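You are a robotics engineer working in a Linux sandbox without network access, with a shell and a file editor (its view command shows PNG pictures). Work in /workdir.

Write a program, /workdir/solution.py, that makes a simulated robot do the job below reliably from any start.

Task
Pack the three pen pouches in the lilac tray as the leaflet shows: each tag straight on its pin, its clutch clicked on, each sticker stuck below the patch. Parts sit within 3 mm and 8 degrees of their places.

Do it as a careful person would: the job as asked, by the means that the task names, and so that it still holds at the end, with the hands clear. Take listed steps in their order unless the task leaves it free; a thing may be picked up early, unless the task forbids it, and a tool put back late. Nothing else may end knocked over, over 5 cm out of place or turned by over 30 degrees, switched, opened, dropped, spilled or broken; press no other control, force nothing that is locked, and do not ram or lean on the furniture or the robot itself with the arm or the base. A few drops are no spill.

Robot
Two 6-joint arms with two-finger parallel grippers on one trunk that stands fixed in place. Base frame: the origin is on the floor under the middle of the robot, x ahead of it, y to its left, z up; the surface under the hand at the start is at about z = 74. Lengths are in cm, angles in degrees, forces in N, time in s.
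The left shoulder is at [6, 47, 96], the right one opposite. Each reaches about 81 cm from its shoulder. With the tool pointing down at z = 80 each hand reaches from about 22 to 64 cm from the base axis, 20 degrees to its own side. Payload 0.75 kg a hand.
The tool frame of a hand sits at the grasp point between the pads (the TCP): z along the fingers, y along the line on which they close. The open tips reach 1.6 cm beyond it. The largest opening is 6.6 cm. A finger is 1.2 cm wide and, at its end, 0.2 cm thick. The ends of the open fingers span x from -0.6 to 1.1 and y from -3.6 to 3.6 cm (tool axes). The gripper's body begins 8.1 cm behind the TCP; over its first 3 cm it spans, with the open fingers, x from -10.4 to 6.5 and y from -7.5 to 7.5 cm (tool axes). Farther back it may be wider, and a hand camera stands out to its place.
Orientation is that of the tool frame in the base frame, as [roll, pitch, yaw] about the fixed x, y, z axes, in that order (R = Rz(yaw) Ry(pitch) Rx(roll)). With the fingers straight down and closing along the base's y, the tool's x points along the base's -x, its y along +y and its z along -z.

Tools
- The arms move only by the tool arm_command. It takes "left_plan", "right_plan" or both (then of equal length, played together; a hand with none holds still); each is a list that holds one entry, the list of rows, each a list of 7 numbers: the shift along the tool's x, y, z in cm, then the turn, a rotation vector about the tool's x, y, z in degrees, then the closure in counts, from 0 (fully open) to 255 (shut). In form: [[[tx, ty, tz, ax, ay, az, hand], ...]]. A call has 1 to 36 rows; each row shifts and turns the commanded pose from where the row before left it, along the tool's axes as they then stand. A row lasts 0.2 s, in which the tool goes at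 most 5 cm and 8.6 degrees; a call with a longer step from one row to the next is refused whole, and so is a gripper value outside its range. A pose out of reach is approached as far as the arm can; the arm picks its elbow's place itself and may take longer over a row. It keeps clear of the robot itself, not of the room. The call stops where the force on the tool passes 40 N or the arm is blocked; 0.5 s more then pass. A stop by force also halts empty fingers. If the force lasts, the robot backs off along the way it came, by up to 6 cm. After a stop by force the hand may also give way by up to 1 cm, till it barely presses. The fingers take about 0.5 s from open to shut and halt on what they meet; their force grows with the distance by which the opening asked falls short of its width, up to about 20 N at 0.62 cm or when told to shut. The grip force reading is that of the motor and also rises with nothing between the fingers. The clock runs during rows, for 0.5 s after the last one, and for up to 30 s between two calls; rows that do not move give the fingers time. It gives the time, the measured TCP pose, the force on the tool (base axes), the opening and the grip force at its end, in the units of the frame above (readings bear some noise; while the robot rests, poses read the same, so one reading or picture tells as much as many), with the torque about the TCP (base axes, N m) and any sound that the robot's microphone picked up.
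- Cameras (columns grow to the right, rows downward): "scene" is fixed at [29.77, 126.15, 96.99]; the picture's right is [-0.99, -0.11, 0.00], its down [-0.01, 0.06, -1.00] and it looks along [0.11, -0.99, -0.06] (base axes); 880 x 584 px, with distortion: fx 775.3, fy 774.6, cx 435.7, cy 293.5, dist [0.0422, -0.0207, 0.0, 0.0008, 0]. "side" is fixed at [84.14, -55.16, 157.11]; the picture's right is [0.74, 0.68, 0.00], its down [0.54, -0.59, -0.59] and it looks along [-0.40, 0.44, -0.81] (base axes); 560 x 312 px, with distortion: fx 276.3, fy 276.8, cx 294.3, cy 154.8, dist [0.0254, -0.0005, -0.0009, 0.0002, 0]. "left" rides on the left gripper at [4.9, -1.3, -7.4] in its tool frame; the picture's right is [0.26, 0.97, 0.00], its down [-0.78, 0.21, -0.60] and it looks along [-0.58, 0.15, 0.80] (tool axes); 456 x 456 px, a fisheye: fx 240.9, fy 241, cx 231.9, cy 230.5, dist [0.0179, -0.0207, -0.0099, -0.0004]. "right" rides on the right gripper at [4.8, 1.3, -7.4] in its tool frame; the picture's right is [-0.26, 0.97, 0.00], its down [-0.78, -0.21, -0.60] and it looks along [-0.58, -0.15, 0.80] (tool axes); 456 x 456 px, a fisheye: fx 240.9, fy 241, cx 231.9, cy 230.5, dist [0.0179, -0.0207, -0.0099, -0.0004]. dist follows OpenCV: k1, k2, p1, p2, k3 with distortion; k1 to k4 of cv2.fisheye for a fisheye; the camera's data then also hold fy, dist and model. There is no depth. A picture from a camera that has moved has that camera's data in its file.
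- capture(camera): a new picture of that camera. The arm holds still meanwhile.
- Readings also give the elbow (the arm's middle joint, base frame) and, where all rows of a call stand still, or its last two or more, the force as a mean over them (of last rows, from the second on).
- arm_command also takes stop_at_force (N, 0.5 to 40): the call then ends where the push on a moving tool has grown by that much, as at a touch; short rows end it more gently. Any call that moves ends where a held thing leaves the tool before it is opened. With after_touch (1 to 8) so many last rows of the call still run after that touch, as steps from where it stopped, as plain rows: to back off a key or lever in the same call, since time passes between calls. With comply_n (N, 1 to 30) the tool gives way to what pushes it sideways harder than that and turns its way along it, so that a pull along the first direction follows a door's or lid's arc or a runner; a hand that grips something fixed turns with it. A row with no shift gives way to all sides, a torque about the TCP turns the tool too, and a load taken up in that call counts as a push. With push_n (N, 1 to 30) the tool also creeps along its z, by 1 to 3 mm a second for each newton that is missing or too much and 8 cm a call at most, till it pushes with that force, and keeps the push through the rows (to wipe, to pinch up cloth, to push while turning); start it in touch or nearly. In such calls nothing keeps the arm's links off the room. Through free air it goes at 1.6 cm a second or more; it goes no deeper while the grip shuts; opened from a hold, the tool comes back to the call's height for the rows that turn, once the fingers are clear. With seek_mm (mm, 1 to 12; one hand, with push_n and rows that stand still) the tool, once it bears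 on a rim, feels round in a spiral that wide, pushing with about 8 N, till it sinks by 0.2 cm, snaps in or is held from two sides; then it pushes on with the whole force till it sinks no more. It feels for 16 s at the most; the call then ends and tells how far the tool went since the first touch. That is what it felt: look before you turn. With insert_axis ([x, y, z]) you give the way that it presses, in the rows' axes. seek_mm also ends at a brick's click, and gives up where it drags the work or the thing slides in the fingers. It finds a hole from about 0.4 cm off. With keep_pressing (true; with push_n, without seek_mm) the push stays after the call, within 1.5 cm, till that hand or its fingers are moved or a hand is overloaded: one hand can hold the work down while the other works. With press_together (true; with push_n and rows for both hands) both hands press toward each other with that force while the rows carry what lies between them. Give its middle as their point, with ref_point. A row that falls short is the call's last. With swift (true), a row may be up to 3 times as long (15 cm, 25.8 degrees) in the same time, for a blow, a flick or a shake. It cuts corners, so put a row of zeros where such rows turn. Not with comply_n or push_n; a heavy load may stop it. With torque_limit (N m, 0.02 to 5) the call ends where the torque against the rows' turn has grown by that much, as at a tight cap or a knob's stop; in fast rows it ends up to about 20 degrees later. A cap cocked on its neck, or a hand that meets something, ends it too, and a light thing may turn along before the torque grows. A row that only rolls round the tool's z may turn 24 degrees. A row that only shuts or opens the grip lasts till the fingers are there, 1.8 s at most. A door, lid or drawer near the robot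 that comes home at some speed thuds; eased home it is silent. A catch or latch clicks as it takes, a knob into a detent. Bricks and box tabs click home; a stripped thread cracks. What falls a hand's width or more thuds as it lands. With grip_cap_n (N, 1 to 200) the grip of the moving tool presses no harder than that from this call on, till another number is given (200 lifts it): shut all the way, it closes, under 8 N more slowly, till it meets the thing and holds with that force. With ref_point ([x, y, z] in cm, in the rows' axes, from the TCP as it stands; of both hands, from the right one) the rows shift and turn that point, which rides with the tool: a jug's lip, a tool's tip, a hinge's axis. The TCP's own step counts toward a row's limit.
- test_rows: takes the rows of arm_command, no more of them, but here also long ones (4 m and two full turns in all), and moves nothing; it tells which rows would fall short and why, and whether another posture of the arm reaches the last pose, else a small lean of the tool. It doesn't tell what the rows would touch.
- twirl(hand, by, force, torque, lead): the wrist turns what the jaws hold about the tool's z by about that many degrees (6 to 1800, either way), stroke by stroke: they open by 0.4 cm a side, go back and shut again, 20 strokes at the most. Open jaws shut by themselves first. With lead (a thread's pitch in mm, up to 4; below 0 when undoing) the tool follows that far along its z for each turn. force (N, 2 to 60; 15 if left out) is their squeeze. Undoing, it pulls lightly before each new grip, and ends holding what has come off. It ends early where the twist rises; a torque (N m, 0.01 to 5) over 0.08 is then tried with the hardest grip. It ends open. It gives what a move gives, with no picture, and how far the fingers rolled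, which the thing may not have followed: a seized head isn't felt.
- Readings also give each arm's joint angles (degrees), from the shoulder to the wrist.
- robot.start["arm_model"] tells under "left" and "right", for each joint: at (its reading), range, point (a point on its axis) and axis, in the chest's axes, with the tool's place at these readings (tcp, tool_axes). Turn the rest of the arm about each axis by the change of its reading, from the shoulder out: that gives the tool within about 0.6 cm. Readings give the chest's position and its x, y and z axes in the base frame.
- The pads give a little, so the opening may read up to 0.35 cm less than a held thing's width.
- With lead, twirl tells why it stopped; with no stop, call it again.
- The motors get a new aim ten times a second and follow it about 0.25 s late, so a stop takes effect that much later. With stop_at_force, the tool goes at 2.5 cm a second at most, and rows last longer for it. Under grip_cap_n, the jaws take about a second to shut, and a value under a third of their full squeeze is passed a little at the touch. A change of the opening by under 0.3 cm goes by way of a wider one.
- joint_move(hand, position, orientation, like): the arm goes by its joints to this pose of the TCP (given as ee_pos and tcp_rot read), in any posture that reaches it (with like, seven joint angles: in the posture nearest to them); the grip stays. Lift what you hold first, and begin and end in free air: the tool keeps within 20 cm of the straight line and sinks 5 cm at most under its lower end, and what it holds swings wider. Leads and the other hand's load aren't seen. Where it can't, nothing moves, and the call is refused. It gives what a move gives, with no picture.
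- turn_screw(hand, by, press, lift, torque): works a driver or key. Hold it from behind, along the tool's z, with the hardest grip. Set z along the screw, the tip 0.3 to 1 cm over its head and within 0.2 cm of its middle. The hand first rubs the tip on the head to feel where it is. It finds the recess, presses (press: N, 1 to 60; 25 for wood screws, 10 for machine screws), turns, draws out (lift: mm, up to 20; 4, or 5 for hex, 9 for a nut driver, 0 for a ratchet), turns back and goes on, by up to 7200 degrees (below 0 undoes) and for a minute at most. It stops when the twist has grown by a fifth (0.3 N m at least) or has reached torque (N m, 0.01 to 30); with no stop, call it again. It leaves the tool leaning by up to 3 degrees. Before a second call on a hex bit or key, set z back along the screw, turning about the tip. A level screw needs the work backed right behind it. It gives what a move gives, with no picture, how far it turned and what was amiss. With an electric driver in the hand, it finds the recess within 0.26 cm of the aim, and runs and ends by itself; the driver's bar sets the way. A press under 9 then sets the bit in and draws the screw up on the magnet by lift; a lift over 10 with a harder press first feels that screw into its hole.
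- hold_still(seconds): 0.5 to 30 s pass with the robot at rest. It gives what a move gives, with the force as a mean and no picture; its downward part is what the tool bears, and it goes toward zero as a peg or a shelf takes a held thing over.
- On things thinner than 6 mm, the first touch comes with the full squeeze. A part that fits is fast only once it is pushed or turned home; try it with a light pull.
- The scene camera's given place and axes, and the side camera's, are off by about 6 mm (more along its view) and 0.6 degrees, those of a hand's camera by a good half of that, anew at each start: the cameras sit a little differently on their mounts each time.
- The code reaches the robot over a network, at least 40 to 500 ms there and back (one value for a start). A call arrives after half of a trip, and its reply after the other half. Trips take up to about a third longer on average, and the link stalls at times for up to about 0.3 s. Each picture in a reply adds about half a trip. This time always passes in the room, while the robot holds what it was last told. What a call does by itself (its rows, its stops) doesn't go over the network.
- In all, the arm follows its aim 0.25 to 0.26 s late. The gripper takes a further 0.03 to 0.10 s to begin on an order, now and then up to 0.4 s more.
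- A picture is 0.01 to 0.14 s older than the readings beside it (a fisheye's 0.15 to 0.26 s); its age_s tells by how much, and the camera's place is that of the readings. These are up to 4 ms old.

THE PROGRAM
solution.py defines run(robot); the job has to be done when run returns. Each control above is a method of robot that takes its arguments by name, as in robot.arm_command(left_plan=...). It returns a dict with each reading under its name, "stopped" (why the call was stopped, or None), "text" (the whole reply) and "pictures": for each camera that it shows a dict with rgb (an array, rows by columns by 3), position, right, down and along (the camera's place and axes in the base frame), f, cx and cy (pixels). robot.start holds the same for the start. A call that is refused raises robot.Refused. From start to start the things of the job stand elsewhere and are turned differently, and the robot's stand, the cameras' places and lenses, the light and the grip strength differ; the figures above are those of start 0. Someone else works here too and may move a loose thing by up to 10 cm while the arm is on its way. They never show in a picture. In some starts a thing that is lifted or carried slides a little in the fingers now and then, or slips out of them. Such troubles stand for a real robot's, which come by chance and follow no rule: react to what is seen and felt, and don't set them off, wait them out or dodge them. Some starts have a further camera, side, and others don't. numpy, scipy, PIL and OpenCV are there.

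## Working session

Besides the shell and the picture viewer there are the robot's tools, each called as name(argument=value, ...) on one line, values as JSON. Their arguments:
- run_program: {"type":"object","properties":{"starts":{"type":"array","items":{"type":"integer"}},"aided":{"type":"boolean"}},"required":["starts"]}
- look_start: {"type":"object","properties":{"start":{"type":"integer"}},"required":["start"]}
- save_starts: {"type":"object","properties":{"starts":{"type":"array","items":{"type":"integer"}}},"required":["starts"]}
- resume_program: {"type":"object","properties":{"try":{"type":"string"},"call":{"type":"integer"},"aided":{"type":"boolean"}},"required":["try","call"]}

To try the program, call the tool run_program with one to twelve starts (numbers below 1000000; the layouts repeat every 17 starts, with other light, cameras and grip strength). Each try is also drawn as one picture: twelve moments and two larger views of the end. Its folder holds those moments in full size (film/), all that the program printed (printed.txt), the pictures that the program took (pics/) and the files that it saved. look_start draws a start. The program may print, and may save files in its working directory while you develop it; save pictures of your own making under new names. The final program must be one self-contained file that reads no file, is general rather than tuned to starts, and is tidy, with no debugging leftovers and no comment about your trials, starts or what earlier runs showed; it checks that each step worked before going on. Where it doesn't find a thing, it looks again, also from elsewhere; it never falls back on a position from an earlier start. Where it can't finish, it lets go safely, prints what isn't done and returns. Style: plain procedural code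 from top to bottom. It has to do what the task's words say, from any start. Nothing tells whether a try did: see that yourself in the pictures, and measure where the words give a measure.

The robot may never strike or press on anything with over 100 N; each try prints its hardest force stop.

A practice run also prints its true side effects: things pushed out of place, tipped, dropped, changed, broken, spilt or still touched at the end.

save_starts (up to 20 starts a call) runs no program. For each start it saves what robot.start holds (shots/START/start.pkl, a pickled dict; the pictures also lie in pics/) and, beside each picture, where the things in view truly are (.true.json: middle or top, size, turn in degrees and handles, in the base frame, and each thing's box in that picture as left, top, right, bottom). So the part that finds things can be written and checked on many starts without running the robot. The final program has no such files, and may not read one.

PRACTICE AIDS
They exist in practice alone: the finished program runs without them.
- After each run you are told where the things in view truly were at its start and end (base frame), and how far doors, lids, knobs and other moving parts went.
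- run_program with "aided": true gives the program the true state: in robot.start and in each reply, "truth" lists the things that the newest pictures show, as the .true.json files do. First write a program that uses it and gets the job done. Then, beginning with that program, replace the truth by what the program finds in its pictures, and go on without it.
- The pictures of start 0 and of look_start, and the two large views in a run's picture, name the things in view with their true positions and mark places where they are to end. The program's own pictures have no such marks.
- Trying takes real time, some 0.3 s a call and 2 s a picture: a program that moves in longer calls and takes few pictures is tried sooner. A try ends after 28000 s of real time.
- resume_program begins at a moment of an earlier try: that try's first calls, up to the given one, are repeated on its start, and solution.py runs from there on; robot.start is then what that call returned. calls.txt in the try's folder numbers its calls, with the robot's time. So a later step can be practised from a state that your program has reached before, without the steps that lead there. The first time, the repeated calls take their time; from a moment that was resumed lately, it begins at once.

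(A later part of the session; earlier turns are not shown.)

View /workdir/runs/070_start50005/film.png

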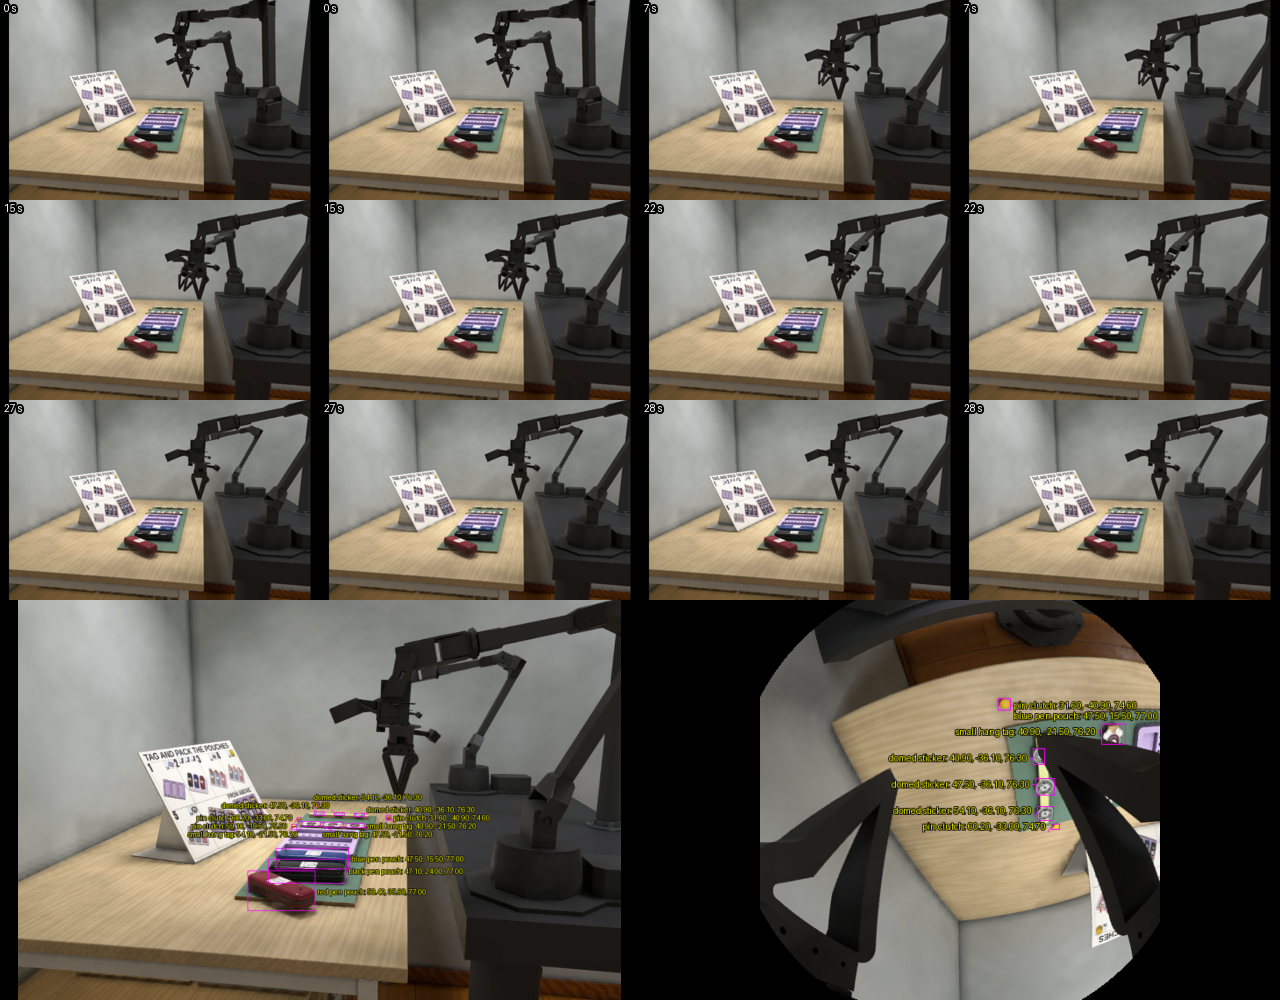

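```bash
cd /workdir; python - <<'E'
import cv2,numpy as np,glob
fs=sorted(glob.glob('runs/070_start50005/pics/0*_right.png'))
im=[cv2.imread(f) for f in fs]
cv2.imwrite('v/a.png',np.vstack([np.hstack(im[:3]),np.hstack(im[3:6])]))
E
cat src/40_camera.py src/45_edges.py src/48_fingers.py; cat runs/070_start50005/pics/004_right.json | head -c 700
```

```text
# ---------------------------------------------------------------- cameras

def stated_camera(picture):
    u, _, vt = np.linalg.svd(np.array([picture["right"], picture["down"], picture["along"]], float).T)
    return frame(picture["position"], u @ vt)


def develop(view, rgb):
    """Give a view its colours, freed of their cast by the grey of the fingers, and its images in linear light."""
    cast = (np.median(rgb[view.lens > view.clear], axis=0) + 4) / (1.09, 1, 0.88)
    view.rgb = np.float32(rgb * cast[1] / cast)
    red, green, blue = np.moveaxis(255 * (view.rgb / 255) ** 1.9, 2, 0).copy()
    view.grey, view.green, view.blue, view.yellow = (red + green + blue) / 3, green, blue, (red + green) / 2 - 3 * blue


def view_of(arm, picture):
    arm.q = sharpened(arm, arm.q, stated_camera(picture) @ inverse(arm.mount), 0.0002)
    view = SimpleNamespace(arm=arm, q=arm.q.copy(), pose=camera_pose(arm), tips=arm.tips, opening=arm.opening,
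                           focal=np.array([picture["f"], picture["fy"]]),
                           centre=np.array([picture["cx"], picture["cy"]]), dist=picture["dist"])
    rows, columns = np.indices(picture["rgb"].shape[:2])
    view.clear = np.float32(np.hypot(columns - view.centre[0], rows - view.centre[1]) < 1.02 * view.focal[0])
    view.clear[:3] = view.clear[-3:] = view.clear[:, :3] = view.clear[:, -3:] = 0
    view.lens = view.clear.copy()
    mask_fingers(view)
    develop(view, np.float32(picture["rgb"]))
    return view


def look(arm):
    return view_of(arm, arm.robot.capture(camera=arm.hand)["pictures"][arm.hand])


def altered(view, **changes):
    return SimpleNamespace(**{**vars(view), **changes})


def stretch(view, angle):
    k, square = view.dist, angle * angle
    return 1 + square * (k[0] + square * (k[1] + square * (k[2] + square * k[3])))


def project(view, points):
    """The pixels of world points; those beyond the lens's rim land far outside the picture."""
    local = (np.asarray(points, float) - view.pose[:3, 3]) @ view.pose[:3, :3]
    radius = np.hypot(local[..., :1], local[..., 1:2]) + 1e-9
    angle = np.arctan2(radius, local[..., 2:])
    return view.centre + view.focal * local[..., :2] / radius * np.where(angle < 1.2, angle * stretch(view, angle), 9)


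def rays(view, pixels):
    flat = (np.asarray(pixels, float) - view.centre) / view.focal
    radius = angle = np.linalg.norm(flat, axis=-1, keepdims=True) + 1e-9
    for _ in range(8):
        angle = radius / stretch(view, angle)
    return np.concatenate([flat / radius * np.sin(angle), np.cos(angle)], axis=-1) @ view.pose[:3, :3].T


def on_level(view, pixels, height):
    """Where the rays of these pixels meet a level plane."""
    along = rays(view, pixels)
    return view.pose[:3, 3] + along * (height - view.pose[2, 3]) / np.minimum(along[..., 2:], -0.02)


def sample(image, pixels):
    pixels = np.asarray(pixels, np.float32)
    grid = pixels if pixels.ndim == 3 else pixels.reshape(-1, 1, 2)
    return cv2.remap(image, grid, None, cv2.INTER_LINEAR).reshape(pixels.shape[:-1] + image.shape[2:])


def lattice(half_x, half_y, cell):
    x, y = np.meshgrid(*(np.arange(-round(half / cell), round(half / cell) + 1) * cell for half in (half_x, half_y)),
                       indexing="ij")
    return np.stack([x, y, 0 * x], axis=-1)


def plan_view(view, pose, half_x, half_y, cell):
    """The picture laid flat on the x-y plane of a pose: its colours, where they count, and the places."""
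    places = apply(pose, lattice(half_x, half_y, cell))
    pixels = project(view, places)
    return sample(view.rgb, pixels), sample(view.clear, pixels) > 0.9, places


def blurred(image, width):
    return cv2.GaussianBlur(image.astype(np.float32), (0, 0), width)


# ---------------------------------------------------------------- fitting outlines

def outline(corners, spacing, sign=1):
    """Rows of point and direction along a closed line; the side to the left is the brighter for sign 1."""
    corners = np.asarray(corners, float)
    loop = np.vstack([corners, corners[:1]])
    length = np.r_[0, np.cumsum(np.linalg.norm(np.diff(loop, axis=0), axis=1))]
    count = max(8, round(length[-1] / spacing))
    marks = (np.arange(count) + 0.5) * length[-1] / count
    behind, points, ahead = (np.stack([np.interp(marks + lead, length, column) for column in loop.T], axis=1)
                             for lead in (-0.02, 0, 0.02))
    return np.hstack([points, sign * (ahead - behind) / np.linalg.norm(ahead - behind, axis=1, keepdims=True)])


def circle(x, y, z, radius):
    angles = np.linspace(0, 2 * np.pi, 72, endpoint=False)
    return np.stack([x + radius * np.cos(angles), y + radius * np.sin(angles), z + 0 * angles], axis=1)


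def oblong(x, y, z, half_x, half_y, radius):
    """A rectangle with round corners, counter-clockwise."""
    points = circle(0, 0, 0, radius)
    signs = np.repeat([(1, 1, 0), (-1, 1, 0), (-1, -1, 0), (1, -1, 0)], 18, axis=0)
    return points + signs * (half_x - radius, half_y - radius, 0) + (x, y, z)


def find_edges(view, image, pose, edges, reach, least):
    """For each model edge: the nearest fitting step in the image, its normal, and whether there is one."""
    points = apply(pose, edges[:, :3])
    pixels = project(view, points)
    along = project(view, points + 0.01 * edges[:, 3:] @ pose[:3, :3].T) - pixels
    normals = np.stack([along[:, 1], -along[:, 0]], axis=1) / (np.linalg.norm(along, axis=1, keepdims=True) + 1e-12)
    steps = np.arange(-reach - 1.5, reach + 1.51, 0.5)
    profile = sample(image, pixels[:, None] + steps[:, None] * normals[:, None])
    rise, steps = profile[:, 4:] - profile[:, :-4], steps[2:-2]
    peaks = (rise[:, 1:-1] >= rise[:, :-2]) & (rise[:, 1:-1] > rise[:, 2:])
    best = np.argmax(rise[:, 1:-1] * peaks * np.exp(-0.7 * (steps[1:-1] / reach) ** 2), axis=1)
    rows = np.arange(len(edges))
    before, top, after = (rise[rows, best + k] for k in range(3))
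    offsets = steps[best + 1] + np.clip(0.25 * (after - before) / np.maximum(2 * top - before - after, 1e-6), -0.25, 0.25)
    targets = pixels + offsets[:, None] * normals
    visible = sample(view.clear, pixels) > 0.9
    return targets, normals, visible & peaks[rows, best] & (top > least), visible


def fit_outline(view, image, pose, edges, spread, reaches=(6, 3, 2), least=10):
    """Lay a model's edges on those of an image.

    spread says how far the pose may be off along and about its own axes.  The answer holds the pose,
    its covariance, the share of edges in view, the share of those found in place and their mean miss.
    """
    spread, six = np.asarray(spread, float) + 1e-6, np.zeros(6)
    for reach in reaches:
        targets, normals, found, visible = find_edges(view, image, pose @ twist(six), edges, reach, least)
        for softness in (reach / 2, reach / 3, reach / 5):
            misses = [np.sum((project(view, apply(pose @ twist(six + step), edges[:, :3])) - targets) * normals, axis=1)
                      for step in np.vstack([np.zeros(6), np.eye(6) * 1e-4])]
            slope = (np.array(misses[1:]) - misses[0]).T / 1e-4
            weights = found / (1 + (misses[0] / softness) ** 2) ** 2 / 0.5 ** 2
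            covariance = np.linalg.inv((slope.T * weights) @ slope + np.diag(spread ** -2))
            six -= covariance @ ((slope.T * weights) @ misses[0] + six / spread ** 2)
    good = found & (np.abs(misses[0]) < 0.9)
    return SimpleNamespace(pose=pose @ twist(six), covariance=covariance, seen=visible.mean(),
                           share=good.sum() / max(visible.sum(), 1), good=good, visible=visible,
                           miss=np.where(found, np.minimum(np.abs(misses[0]), 2), 2)[visible].sum() / max(visible.sum(), 1))


def seek_outline(view, image, pose, edges, reach, yaws=(0,), cell=0.06, step=20):
    """Slide a flat model over the x-y plane of a pose: the best poses first, each with its share of edges."""
    rim = int(np.abs(edges[:, :2]).max() * 1.42 / cell) + 1
    half = np.round(np.broadcast_to(reach, 2) / cell).astype(int)
    pixels = project(view, apply(pose, lattice(*(half + rim) * cell, cell)))
    slopes = np.array(np.gradient(blurred(sample(image, pixels), 1.2))) * 3 * (sample(view.clear, pixels) > 0.9)
    slopes /= np.hypot(step, np.hypot(*slopes))
    scores = []
    for yaw in yaws:
        kernels = np.zeros((2, 2 * rim + 1, 2 * rim + 1), np.float32)
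        i, j, _ = np.round(edges[:, :3] @ about_z(yaw).T / cell).astype(int).T + rim
        for kernel, normal in zip(kernels, (edges[:, 3:] @ about_z(yaw + np.pi / 2).T).T):
            np.add.at(kernel, (i, j), normal / len(edges))
        scores.append(sum(cv2.matchTemplate(np.float32(slope), kernel, cv2.TM_CCORR) for slope, kernel in zip(slopes, kernels)))
    best = np.max(scores, axis=0)
    peaks = np.argwhere((best == cv2.dilate(best, np.ones((rim, rim)))) & (best > 0.1))
    found = [(best[i, j], pose @ level([*(np.array([i, j]) - half) * cell, 0], yaws[np.argmax([s[i, j] for s in scores])]))
             for i, j in peaks]
    return sorted(found, key=lambda each: -each[0])


def silhouette(view, pose, hull, spacing, sign=1):
    """The outline of a convex body as this view sees it; the body is the brighter side for sign 1."""
    local = apply(inverse(view.pose) @ pose, hull)
    order = cv2.convexHull(np.float32(local[:, :2] / np.maximum(local[:, 2:], 0.5)), clockwise=True, returnPoints=False)
    return outline(hull[order[:, 0]], spacing, sign)


# ---------------------------------------------------------------- fingers

FULL_OPENING = 6.6
# Cross-sections of a finger from its tip back: z, far and near x, inner and outer y.
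FINGER_SECTIONS = np.array([(0, -0.49, 0.49, -0.02, 0.17), (-3.5, -1.75, 1.19, 0.33, 1.71),
                            (-5.2, -2.3, 2.0, 0.5, 3.6), (-6.5, -2.7, 2.7, 0.6, 4.0), (-9.7, -2.7, 2.7, 0.8, 4.0)])


def finger_corners(opening):
    """The corners of both fingers' cross-sections in the fingertips' frame: finger, section, corner."""
    return np.array([[[(x, side * (opening / 2 + y), z) for x in (far, near) for y in (inner, outer)]
                      for z, far, near, inner, outer in FINGER_SECTIONS] for side in (1, -1)])


def finger_edges(opening):
    rows = []
    for side, (tip, middle, *_) in zip((1, -1), finger_corners(opening)):
        for a, b, first, last in ((middle[0], tip[0], 0, 0.9), (tip[0], tip[2], 0.2, 0.8), (tip[3], middle[3], 0.07, 0.7)):
            rows += [np.r_[a + part * (b - a), side * (b - a)] for part in np.linspace(first, last, 12)]
    return np.array(rows)


def mask_out(view, points, margin=2):
    """Mark what lies behind the convex hull of some world points as hidden."""
    local = (points - view.pose[:3, 3]) @ view.pose[:3, :3]
    local[:, 2] = np.maximum(local[:, 2], 0.3 * np.hypot(local[:, 0], local[:, 1]))
    hull = cv2.convexHull((local[:, :2] / local[:, 2:]).astype(np.float32))[:, 0]
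    hull = np.vstack([np.linspace(a, b, 12) for a, b in zip(hull, np.roll(hull, -1, axis=0))])
    angle = np.arctan(np.linalg.norm(hull, axis=1, keepdims=True)) + 1e-9
    pixels = np.int32(np.round(view.centre + view.focal * hull / np.tan(angle) * angle * stretch(view, angle)))
    cv2.fillPoly(view.clear, [pixels], 0)
    cv2.polylines(view.clear, [pixels], True, 0, 2 * margin + 1)


def mask_fingers(view):
    tip = view.pose @ view.tips
    for sections in finger_corners(view.opening):
        for pair in zip(sections[:-1], sections[1:]):
            mask_out(view, apply(tip, np.vstack(pair)))


def locate_fingers(arm, views):
    """Measure where the open fingertips lie before the hand's camera."""
    guess = inverse(arm.mount @ twist(arm.errors[MOUNT])) @ frame(FINGERTIP)
    shifts = []
    for view in views:
        bare = altered(view, pose=np.eye(4), clear=view.lens)
        fit = fit_outline(bare, view.grey, guess, finger_edges(FULL_OPENING), [0.5] * 3 + [0.003] * 3, (12, 8, 4, 2))
        if fit.share > 0.75:
            shifts.append(six_of(inverse(guess) @ fit.pose))
    arm.tips = guess @ twist(np.median(shifts, axis=0) if shifts else np.zeros(6))
    arm.fingers_seen = bool(shifts)


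{"position": [30.89, -16.39, 99.72], "right": [-0.1238, 0.9845, 0.1241], "down": [0.4849, -0.0491, 0.8732], "along": [0.8658, 0.1683, -0.4713], "f": 240.9, "cx": 231.9, "cy": 230.5, "fy": 241.0, "dist": [0.0179, -0.0207, -0.0099, -0.0004], "model": "fisheye", "age_s": 0.185}
```

View /workdir/v/a.png

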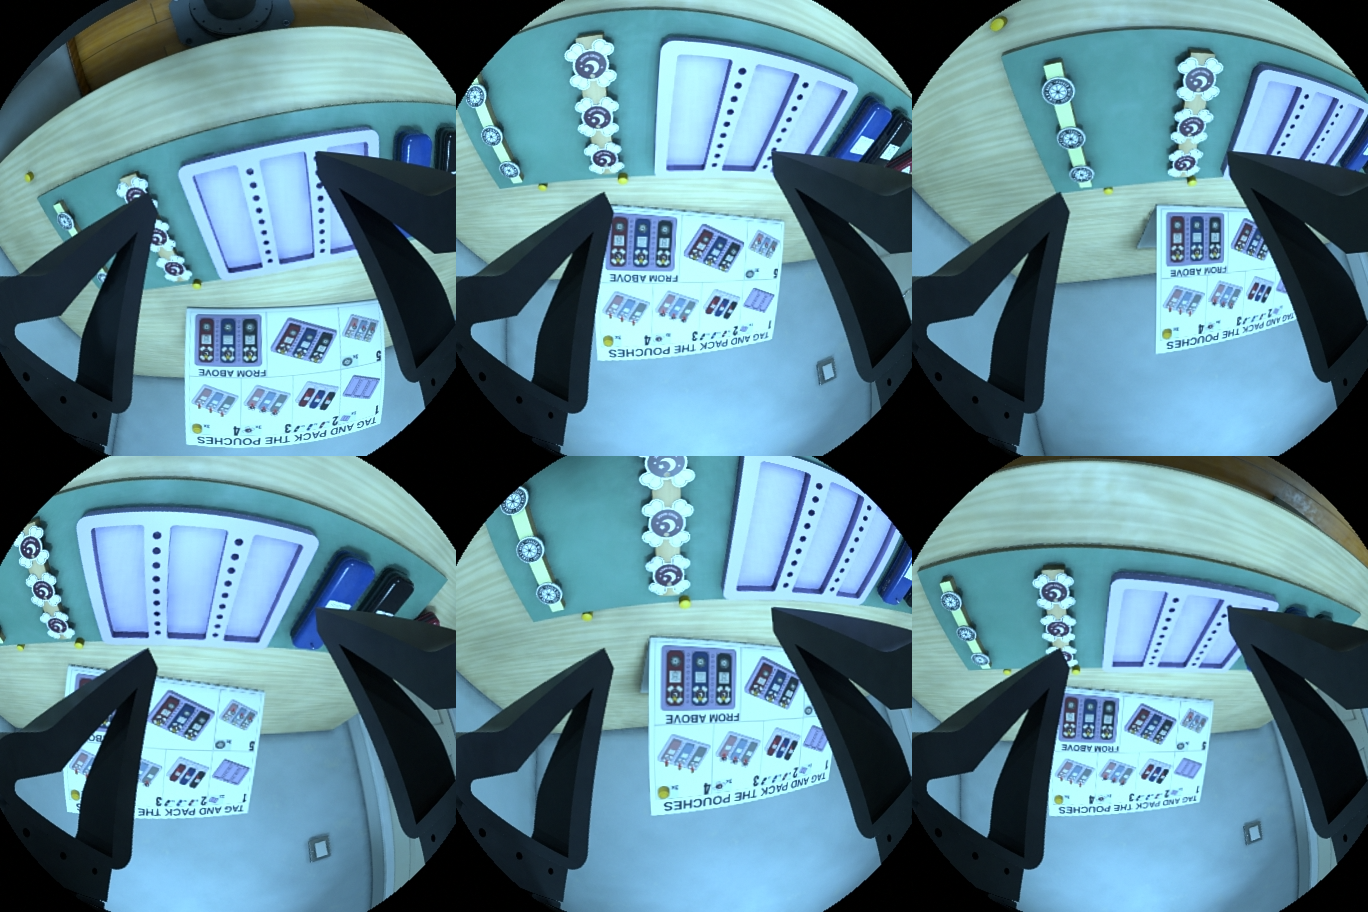

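```bash
cd /workdir; cat tools/st.py | head -60; cat tools/wrap.py; ls shots | wc -l; ls shots | head -100 | tr '\n' ' '; python - <<'E'
import cv2,numpy as np
im=cv2.imread('runs/070_start50005/pics/009_right.png')[...,::-1]
print('tray top',im[70,85],im[100,290],'pocket',im[120,200],'finger',im[300,80],im[200,400],'table',im[195,230],'board',im[40,200], 'leaflet',im[300,190])
E
```

```text
import wrap
from wrap import *
def state(run,call):
    W.robot=SimpleNamespace();S=pickle.load(open(f'/workdir/runs/{run}/states.pkl','rb'));job,kind,C=loads(S[call]);return job
def log(run):
    W.robot=SimpleNamespace();L=pickle.load(open(f'/workdir/runs/{run}/log.pkl','rb'));return L
def vj(L,k,arms=None):
    n,v,p=L[k];j=loads(p['job']);j.arms=arms;return unstrip(copy.copy(v)),j,p
def tru(p,name=''): return [(t['name'],np.round(np.array(t['centre'])-p['C'],2),t['yaw']+90,t['tilt']) for t in p['truth'] or [] if name in t['name']]
"""Development wrapper: logs what core does, and saves the job so that a try can be resumed."""
from dev import *
import io,time,traceback,os
class Abort(Exception): pass
class W: limit=900;forgets=8;robot=None;log=[];states={};replies={};job=None;lines=[];C=None;truth=None
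class Robot:
    def __init__(s,r,n): s.r=r;s.n=n;s.start=r.start;s.Refused=r.Refused
    def __getattr__(s,name):
        f=getattr(s.r,name)
        def g(**k):
            if s.n>=W.limit or W.forgets<=0: raise Abort
            s.n+=1;r=f(**k)
            if name=='capture': W.truth=truth(r) if 'truth' in r else None
            else:
                W.replies[s.n]={k:v for k,v in r.items() if k not in('pictures','truth','text')};W.replies[s.n]['who']=[f.name for f in traceback.extract_stack()[-7:-2]]
                h='left' if 'left_plan' in k else 'right';W.replies[s.n]['hand']=h
                if W.job:
                    a=copy.copy(W.job.arms[h]);take_readings(a,r);W.replies[s.n]['tip']=np.round(place_of(a),2)
                if r['stopped'] or r.get('heard'): say('  !!',(r['stopped'] or '')[:75],r.get('heard'),W.replies[s.n]['who'][-3:])
            return r
        return g
def say(*a):
    W.lines.append(f'{W.robot.n} '+' '.join(str(x) for x in a))
class P(pickle.Pickler):
    def persistent_id(s,o):
        if o is W.robot: return 'robot'
        for k in KINDS+(BLANK,):
            if o is k: return k.name
        if isinstance(o,SimpleNamespace) and hasattr(o,'grey'): return ('view',{k:v for k,v in vars(o).items() if k in('focal','centre','dist')})
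class U(pickle.Unpickler):
    def persistent_load(s,p):
        if p=='robot': return W.robot
        if p[0]=='view':
            v=SimpleNamespace(**p[1]);v.rgb=np.zeros((456,456,3));v.clear=np.zeros((456,456));return unstrip(v)
        return {k.name:k for k in KINDS+(BLANK,)}[p]
def dumps(o): b=io.BytesIO();P(b).dump(o);return b.getvalue()
def loads(b): return U(io.BytesIO(b)).load()
def hand(T): return f"y{np.arctan2(-T[0,1],T[1,1])/DEG:.0f}p{np.arctan2(-T[2,0],-T[2,2])/DEG:.0f}"
def pose(T): return None if T is None else f"({T[0,3]:.2f},{T[1,3]:.2f},{T[2,3]:.2f} y{yaw_of(T)/DEG:.0f} t{tilt_of(T)/DEG:.0f})"
def true_of(kind,T):
    if not W.truth or T is None or W.C is None: return ''
    c=[t for t in W.truth if kind.name.replace('blank','sticker') in t['name'] and 'leaflet' not in t['name']]
    if not c: return ''
    t=min(c,key=lambda t:np.linalg.norm(t['centre']-W.C-T[:3,3]));x=t['centre']-W.C
    return f"T({x[0]:.1f},{x[1]:.1f},{x[2]:.1f} y{wrapped((t['yaw']+90)*DEG)/DEG:.0f} t{t['tilt']})"
def hook(name,after=None,before=None):
    f=getattr(core,name,None)
    if f is None: return
    def g(*a,**k):
        x=before(*a,**k) if before else None
        r=f(*a,**k)
        if after: after(r,x,*a,**k)
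        return r
    setattr(core,name,g)
def on_look(v,x,arm):
    names=[f.name for f in traceback.extract_stack()[:-2] if f.name not in('g','look_at')]
    if W.C is None and W.truth:
        t=[t for t in W.truth if 'tray' in t['name']]
        if t: W.C=np.array([*t[0]['centre'][:2],76.5])
    W.log.append((names[-1],strip(v),dict(call=W.robot.n,truth=W.truth,C=W.C,job=dumps(SimpleNamespace(tray=W.job.tray,rails=W.job.rails,things=W.job.things,arms=None)))))
def keep(job,kind): W.states[W.robot.n]=dumps((job,kind,W.C))
def install():
    hook('new_job',lambda r,x,robot:setattr(W,'job',r))
    hook('look',on_look)
    hook('calibrate',lambda r,x,job,arm:say('cal',arm.hand,len(arm.sightings),np.round(arm.errors[:9]/DEG,1),arm.fingers_seen))
    hook('search',lambda r,x,job,kinds:say('search',' '.join(f"{t.colour or t.kind.name[0]}({t.pose[0,3]:.0f},{t.pose[1,3]:.0f})" for t in job.things if t.kind in kinds)))
    hook('next_move',lambda m,x,job,kind:say('MOVE',kind.name,*((m.arm.hand,f'{m.cost:.0f}',pose(m.start),hand(m.start@m.grip),'>',m.colour or pose(m.end),hand(m.end@m.grip)) if m else ('none',))),keep)
    hook('find_again',lambda r,x,job,m:say(' seen',f'v{len(W.log)-1}',r,pose(m.thing.pose),true_of(m.thing.kind,m.thing.pose)))
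    hook('pick',lambda r,x,job,m:say(' picked',pose(None if r is None else m.grip@r),m.arm.opening))
    hook('see_held',lambda r,x,job,v,kind,held,*a,**k:say(' held',f'v{len(W.log)-1}','UNSEEN' if r is held else pose(inverse(held)@r),pose(v.pose@v.tips@r),true_of(kind,v.pose@v.tips@r)))
    hook('sight_pouch',lambda r,x,job,v,p:say(' patch',r and pose(p.pose)))
    hook('sight_tray',lambda r,x,job,v:say(' tray',r and pose(job.tray)))
    hook('home_in',lambda r,x,arm,goal,point=ORIGIN,*a,**k:say(' home',r,np.round(place_of(arm,point)-goal,2),f'{W.robot.n-x}c drag {arm.drag:.1f}'),lambda *a,**k:W.robot.n)
    hook('lower',lambda r,x,job,m,held,goal,*a:say(' lowered',r,np.round(place_of(m.arm,apply(held,m.thing.kind.lead))-apply(goal,m.thing.kind.lead),2),m.arm.force))
    hook('check',lambda r,x,job,t,c,*a:say(' CHECK',f'v{len(W.log)-1}',t.kind.name,c,t.home==c,pose(inverse(goal_of(job,t.kind,c))@t.pose),true_of(t.kind,t.pose)))
    hook('look_at_side',lambda r,x,job,t:say(' side',f'v{len(W.log)-1}',pose(t.pose),np.round(t.pose[:3,2],2),any(t is e for e in job.things)))
    hook('turn_over',None,lambda job,t:(keep(job,STICKER),say('MOVE turn_over none',pose(t.pose))))
    hook('straighten',None,lambda job,t:say('MOVE straighten none',t.home))
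    hook('review',None,lambda job,k:(keep(job,STICKER),say('MOVE review none')))
    hook('reach_down',lambda r,x,job,m,tip:say(' reached',r,np.round(place_of(m.arm)-tip[:3,3],2),f'F {m.arm.force[2]-m.arm.drag:.1f}'))
    hook('forget',lambda r,x,job,t,p:(say(' FORGET',t.kind.name),setattr(W,'forgets',W.forgets-1)))
def main(robot,resume=None,kinds=None,then=None,limit=900):
    """resume: {start's chest/arm signature is not needed}: (run, call)"""
    W.limit=limit;t0=time.time();W.robot=Robot(robot,resume[1] if resume else 0);install()
    try:
        if resume:
            job,kind,W.C=loads(pickle.load(open(f'/workdir/runs/{resume[0]}/states.pkl','rb'))[resume[1]]);W.job=job
            for a in job.arms.values(): a.heard=""
            if not hasattr(job,"before_leaflet"): job.before_leaflet=[t.pose[:2,3] for t in job.things]
            if then: then(job)
            else:
                for k in kinds or KINDS[KINDS.index(kind):]: core.do_step(job,k)
        else: core.run(W.robot)
    except Abort: say('ABORT');print('aborted')
    except BaseException: say(traceback.format_exc());print(traceback.format_exc()[-900:])
    finally:
        pickle.dump(W.log,open('log.pkl','wb'));pickle.dump(W.states,open('states.pkl','wb'));pickle.dump(W.replies,open('replies.pkl','wb'))
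        open('trace.txt','w').write('\n'.join(W.lines)+'\n')
        print('calls',W.robot.n,'views',len(W.log),'real',round(time.time()-t0),'cpu',round(time.process_time()),'home',sum(1 for t in W.job.things if t.home))
17
0 1 10 11 12 13 14 15 16 2 3 4 5 6 7 8 9 tray top [169 224 255] [137 183 254] pocket [164 216 255] finger [117 134 169] [25 40 50] table [175 227 217] board [ 83 152 168] leaflet [183 254 254]
```

save_starts(starts=[50005,50007])

```text
shots/50005: start.pkl, pics/000_scene.true.json, pics/000_right.true.json, pics/000_left.true.json, pics/000_side.true.json
shots/50007: start.pkl, pics/000_scene.true.json, pics/000_right.true.json, pics/000_left.true.json, pics/000_side.true.json
```

```bash
cd /workdir; cat tools/dev.py | head -50; ls runs/070_start50007/pics | grep png | tail -n +5 | sed 's/.png//' | tr '\n' ' '; echo; grep -v "arm_command$" runs/070_start50007/calls.txt | grep -v "capture$" | head; cat runs/070_start50007/printed.txt
```

```text
from core import *
import core,pickle,copy,sys
np.set_printoptions(precision=2,suppress=True,linewidth=200)
def strip(v):
    w=copy.copy(v);w.hand=v.arm.hand;w.tips=v.arm.tips.copy();w.mount=v.arm.mount.copy();w.arm=None;w.rgb=(v.rgb/np.maximum(1,v.rgb.max(axis=(0,1))/255)).round().astype(np.uint8);w.grey=w.green=w.blue=w.yellow=w.lens=None;w.clear=v.clear.astype(np.uint8);return w
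def unstrip(w):
    i,j=np.indices(w.clear.shape);w.lens=np.float32(np.hypot(j-w.centre[0],i-w.centre[1])<1.02*w.focal[0]);w.lens[:3]=w.lens[-3:]=w.lens[:,:3]=w.lens[:,-3:]=0;w.clear=w.clear.astype(np.float32);develop(w,np.float32(w.rgb));return w
def save_arms(arms,path):
    pickle.dump({h:{k:v for k,v in vars(a).items() if k not in('robot','other','reply')} for h,a in arms.items()},open(path,'wb'))
def load_arms(robot,path):
    arms={h:SimpleNamespace(robot=robot,**d) for h,d in pickle.load(open(path,'rb')).items()}
    return arms
def truth(r,name=''):
    T=r['truth'];out={}
    if isinstance(T,dict): T=[t for v in T.values() for t in (v['things'] if isinstance(v,dict) else v)]
    for t in T:
        if name in t['name']: out[(t['name'],tuple(t['centre']))]=t
    return list(out.values())
C0=np.array([43.3,-12.5,76.5])
class Lab:
    def __init__(s,robot,path,c=C0):
        s.robot=robot;s.arms=load_arms(robot,path);s.log=[];s.c=np.array(c)
    def shot(s,a,name,*names,info=None):
        r=s.robot.capture(camera=a.hand);v=view_of(a,r['pictures'][a.hand]);T=[]
        for n in names:
            for t in truth(r,n):
                T.append(t);print('   T',t['name'],np.array(t['centre'])-s.c,{k:t[k] for k in t if k not in('name','centre','box','size')})
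        s.log.append((name,strip(v),dict(info=info,truth=truth(r) if 'truth' in r else None)));return v
    def say(s,a,name):
        T=tip_pose(a);r=a.reply
        extra=[l for l in r['text'].split('\n') if not l.startswith(('left','right','chest','time_s'))]
        print(name,'tip',T[:3,3],'lead',(a.aim-a.q)/DEG,'F',a.force,'open',a.opening,'ff',r[a.hand+'_finger_force'],r['stopped'],extra)
    def end(s):
        pickle.dump(s.log,open('log.pkl','wb'));save_arms(s.arms,'arms.pkl')
class Counted:
    def __init__(s,robot,count): s.r=robot;s.n=count;s.states={};s.replies={};s.arms=None;s.start=robot.start;s.Refused=robot.Refused;s.extra=lambda:None
    def keep(s):
        if s.arms: s.states[s.n]=pickle.dumps({h:{k:v for k,v in vars(a).items() if k not in('robot','other','reply')} for h,a in s.arms.items()})
    def __getattr__(s,name):
        f=getattr(s.r,name)
        def g(**k):
            s.keep();s.n+=1;r=f(**k);s.replies[s.n]={k:v for k,v in r.items() if k not in('pictures','truth')};return r
        return g
class Lab2(Lab):
    def __init__(s,robot,run,call,c=C0):
        import os
        s.robot=Counted(robot,call);s.log=[];s.c=np.array(c);p=f'/workdir/runs/{run}/'
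        D=pickle.loads(pickle.load(open(p+'states.pkl','rb'))[call]) if os.path.exists(p+'states.pkl') else pickle.load(open(p+'arms.pkl','rb'))
        s.arms={h:SimpleNamespace(robot=s.robot,**d) for h,d in D.items()};s.robot.arms=s.arms
        for a in s.arms.values():
004_right 007_right 009_right 012_right 015_right 018_right 022_right 025_right 027_right 032_left 035_left 038_left 041_left 043_left 046_left 048_left 051_left 053_left 055_left 058_left 060_left 064_right 068_left 071_left 075_right 077_right 080_right 082_right 086_right 099_right 119_right 121_right 134_right 148_right 152_left 165_left 181_right 192_right 203_right 217_right 219_right 229_right 237_right 241_right 243_right 254_right 260_right 265_right 267_right 279_right 291_right 296_right 299_right 301_right 314_right 333_right 345_right 364_right 379_right 390_right 402_right 414_right 425_right 442_right 444_right 446_right 449_right 465_right 467_right 469_right 471_right 473_right 475_right 477_right 479_right 481_right 484_right 487_left 489_left 493_right 495_right 497_right 505_right 515_right 523_right 542_right 545_right 547_right 549_right 551_right 553_right 555_right 558_right 560_right 563_left 565_left 568_right 570_right 573_right 585_right 592_right 610_right 613_right 616_right 618_right 620_right 622_right 624_right 626_right 628_right 631_left 633_left 636_right 639_right 641_right 643_right 645_right 647_right 649_right 651_right 654_left 656_left 659_right 662_right 664_right 666_right 669_right 672_right 674_right 676_right 678_right 680_right 682_right 684_right 686_right 690_left 692_left 695_right 697_right 699_right 701_right 703_right 705_right 707_right 709_right 711_right 713_right 717_left 719_left 722_right 724_right 726_right 728_right 730_right 732_right 734_right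 736_right 738_right 740_right 744_left 746_left 749_right 751_right 754_right 757_right 759_right 761_right 763_right 765_right 767_right 769_right 771_right 773_right 775_right 777_right 780_right 782_right 785_left 787_left 790_right 792_right 795_right 798_right 800_right 802_right 804_right 806_right 808_right 810_right 813_right 816_left 818_left 821_right 823_right 826_right 829_right 831_right 833_right 835_right 837_right 839_right 841_right 843_right 846_left 849_left 852_right 854_right 857_right 860_right 862_right 864_right 866_right 868_right 870_right 872_right 874_right 877_left 879_left 882_right 884_right 887_right 889_right 891_right 893_right 895_right 897_right 899_right 901_right 904_left 906_left 909_right 911_right 914_right 917_right 919_right 921_right 
Not done: the red pouch's sticker isn't in its place.
```

View /workdir/runs/070_start50007/film.png

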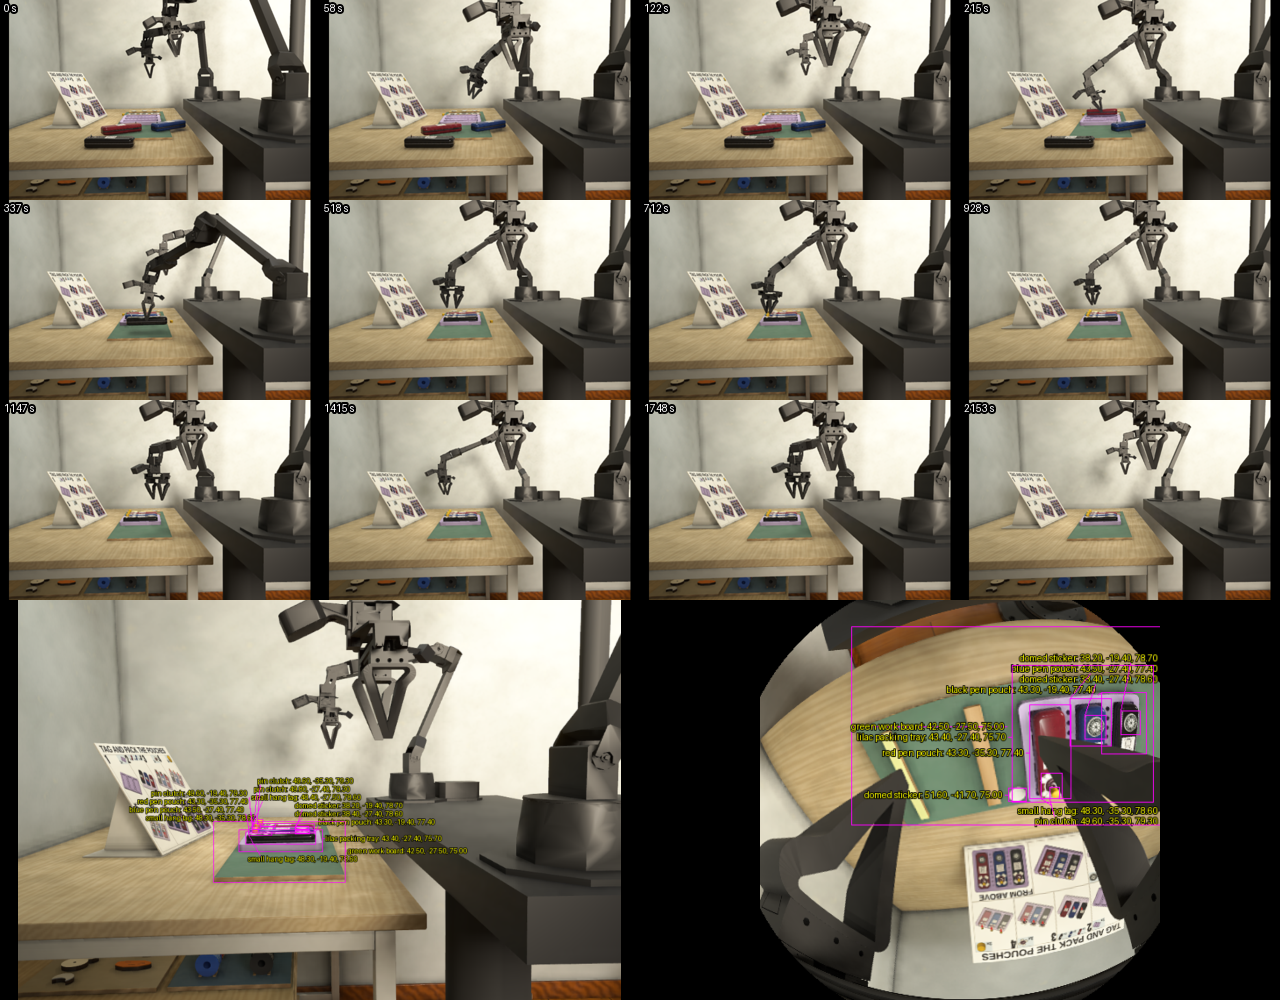

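```bash
cd /workdir; python - <<'E'
import cv2,numpy as np,glob,os
fs=[f for f in sorted(glob.glob('runs/070_start50007/pics/*_right.png')) if 440<int(os.path.basename(f)[:3])<630]
im=[]
for f in fs:
    a=cv2.resize(cv2.imread(f)[:330],None,fx=0.6,fy=0.6,interpolation=cv2.INTER_AREA);cv2.putText(a,os.path.basename(f)[:3],(3,18),0,0.6,(0,255,255),2);im.append(a)
while len(im)%6: im.append(im[0]*0)
cv2.imwrite('v/a.png',np.vstack([np.hstack(im[i:i+6]) for i in range(0,len(im),6)]))
E
```

```text
(no output)
```

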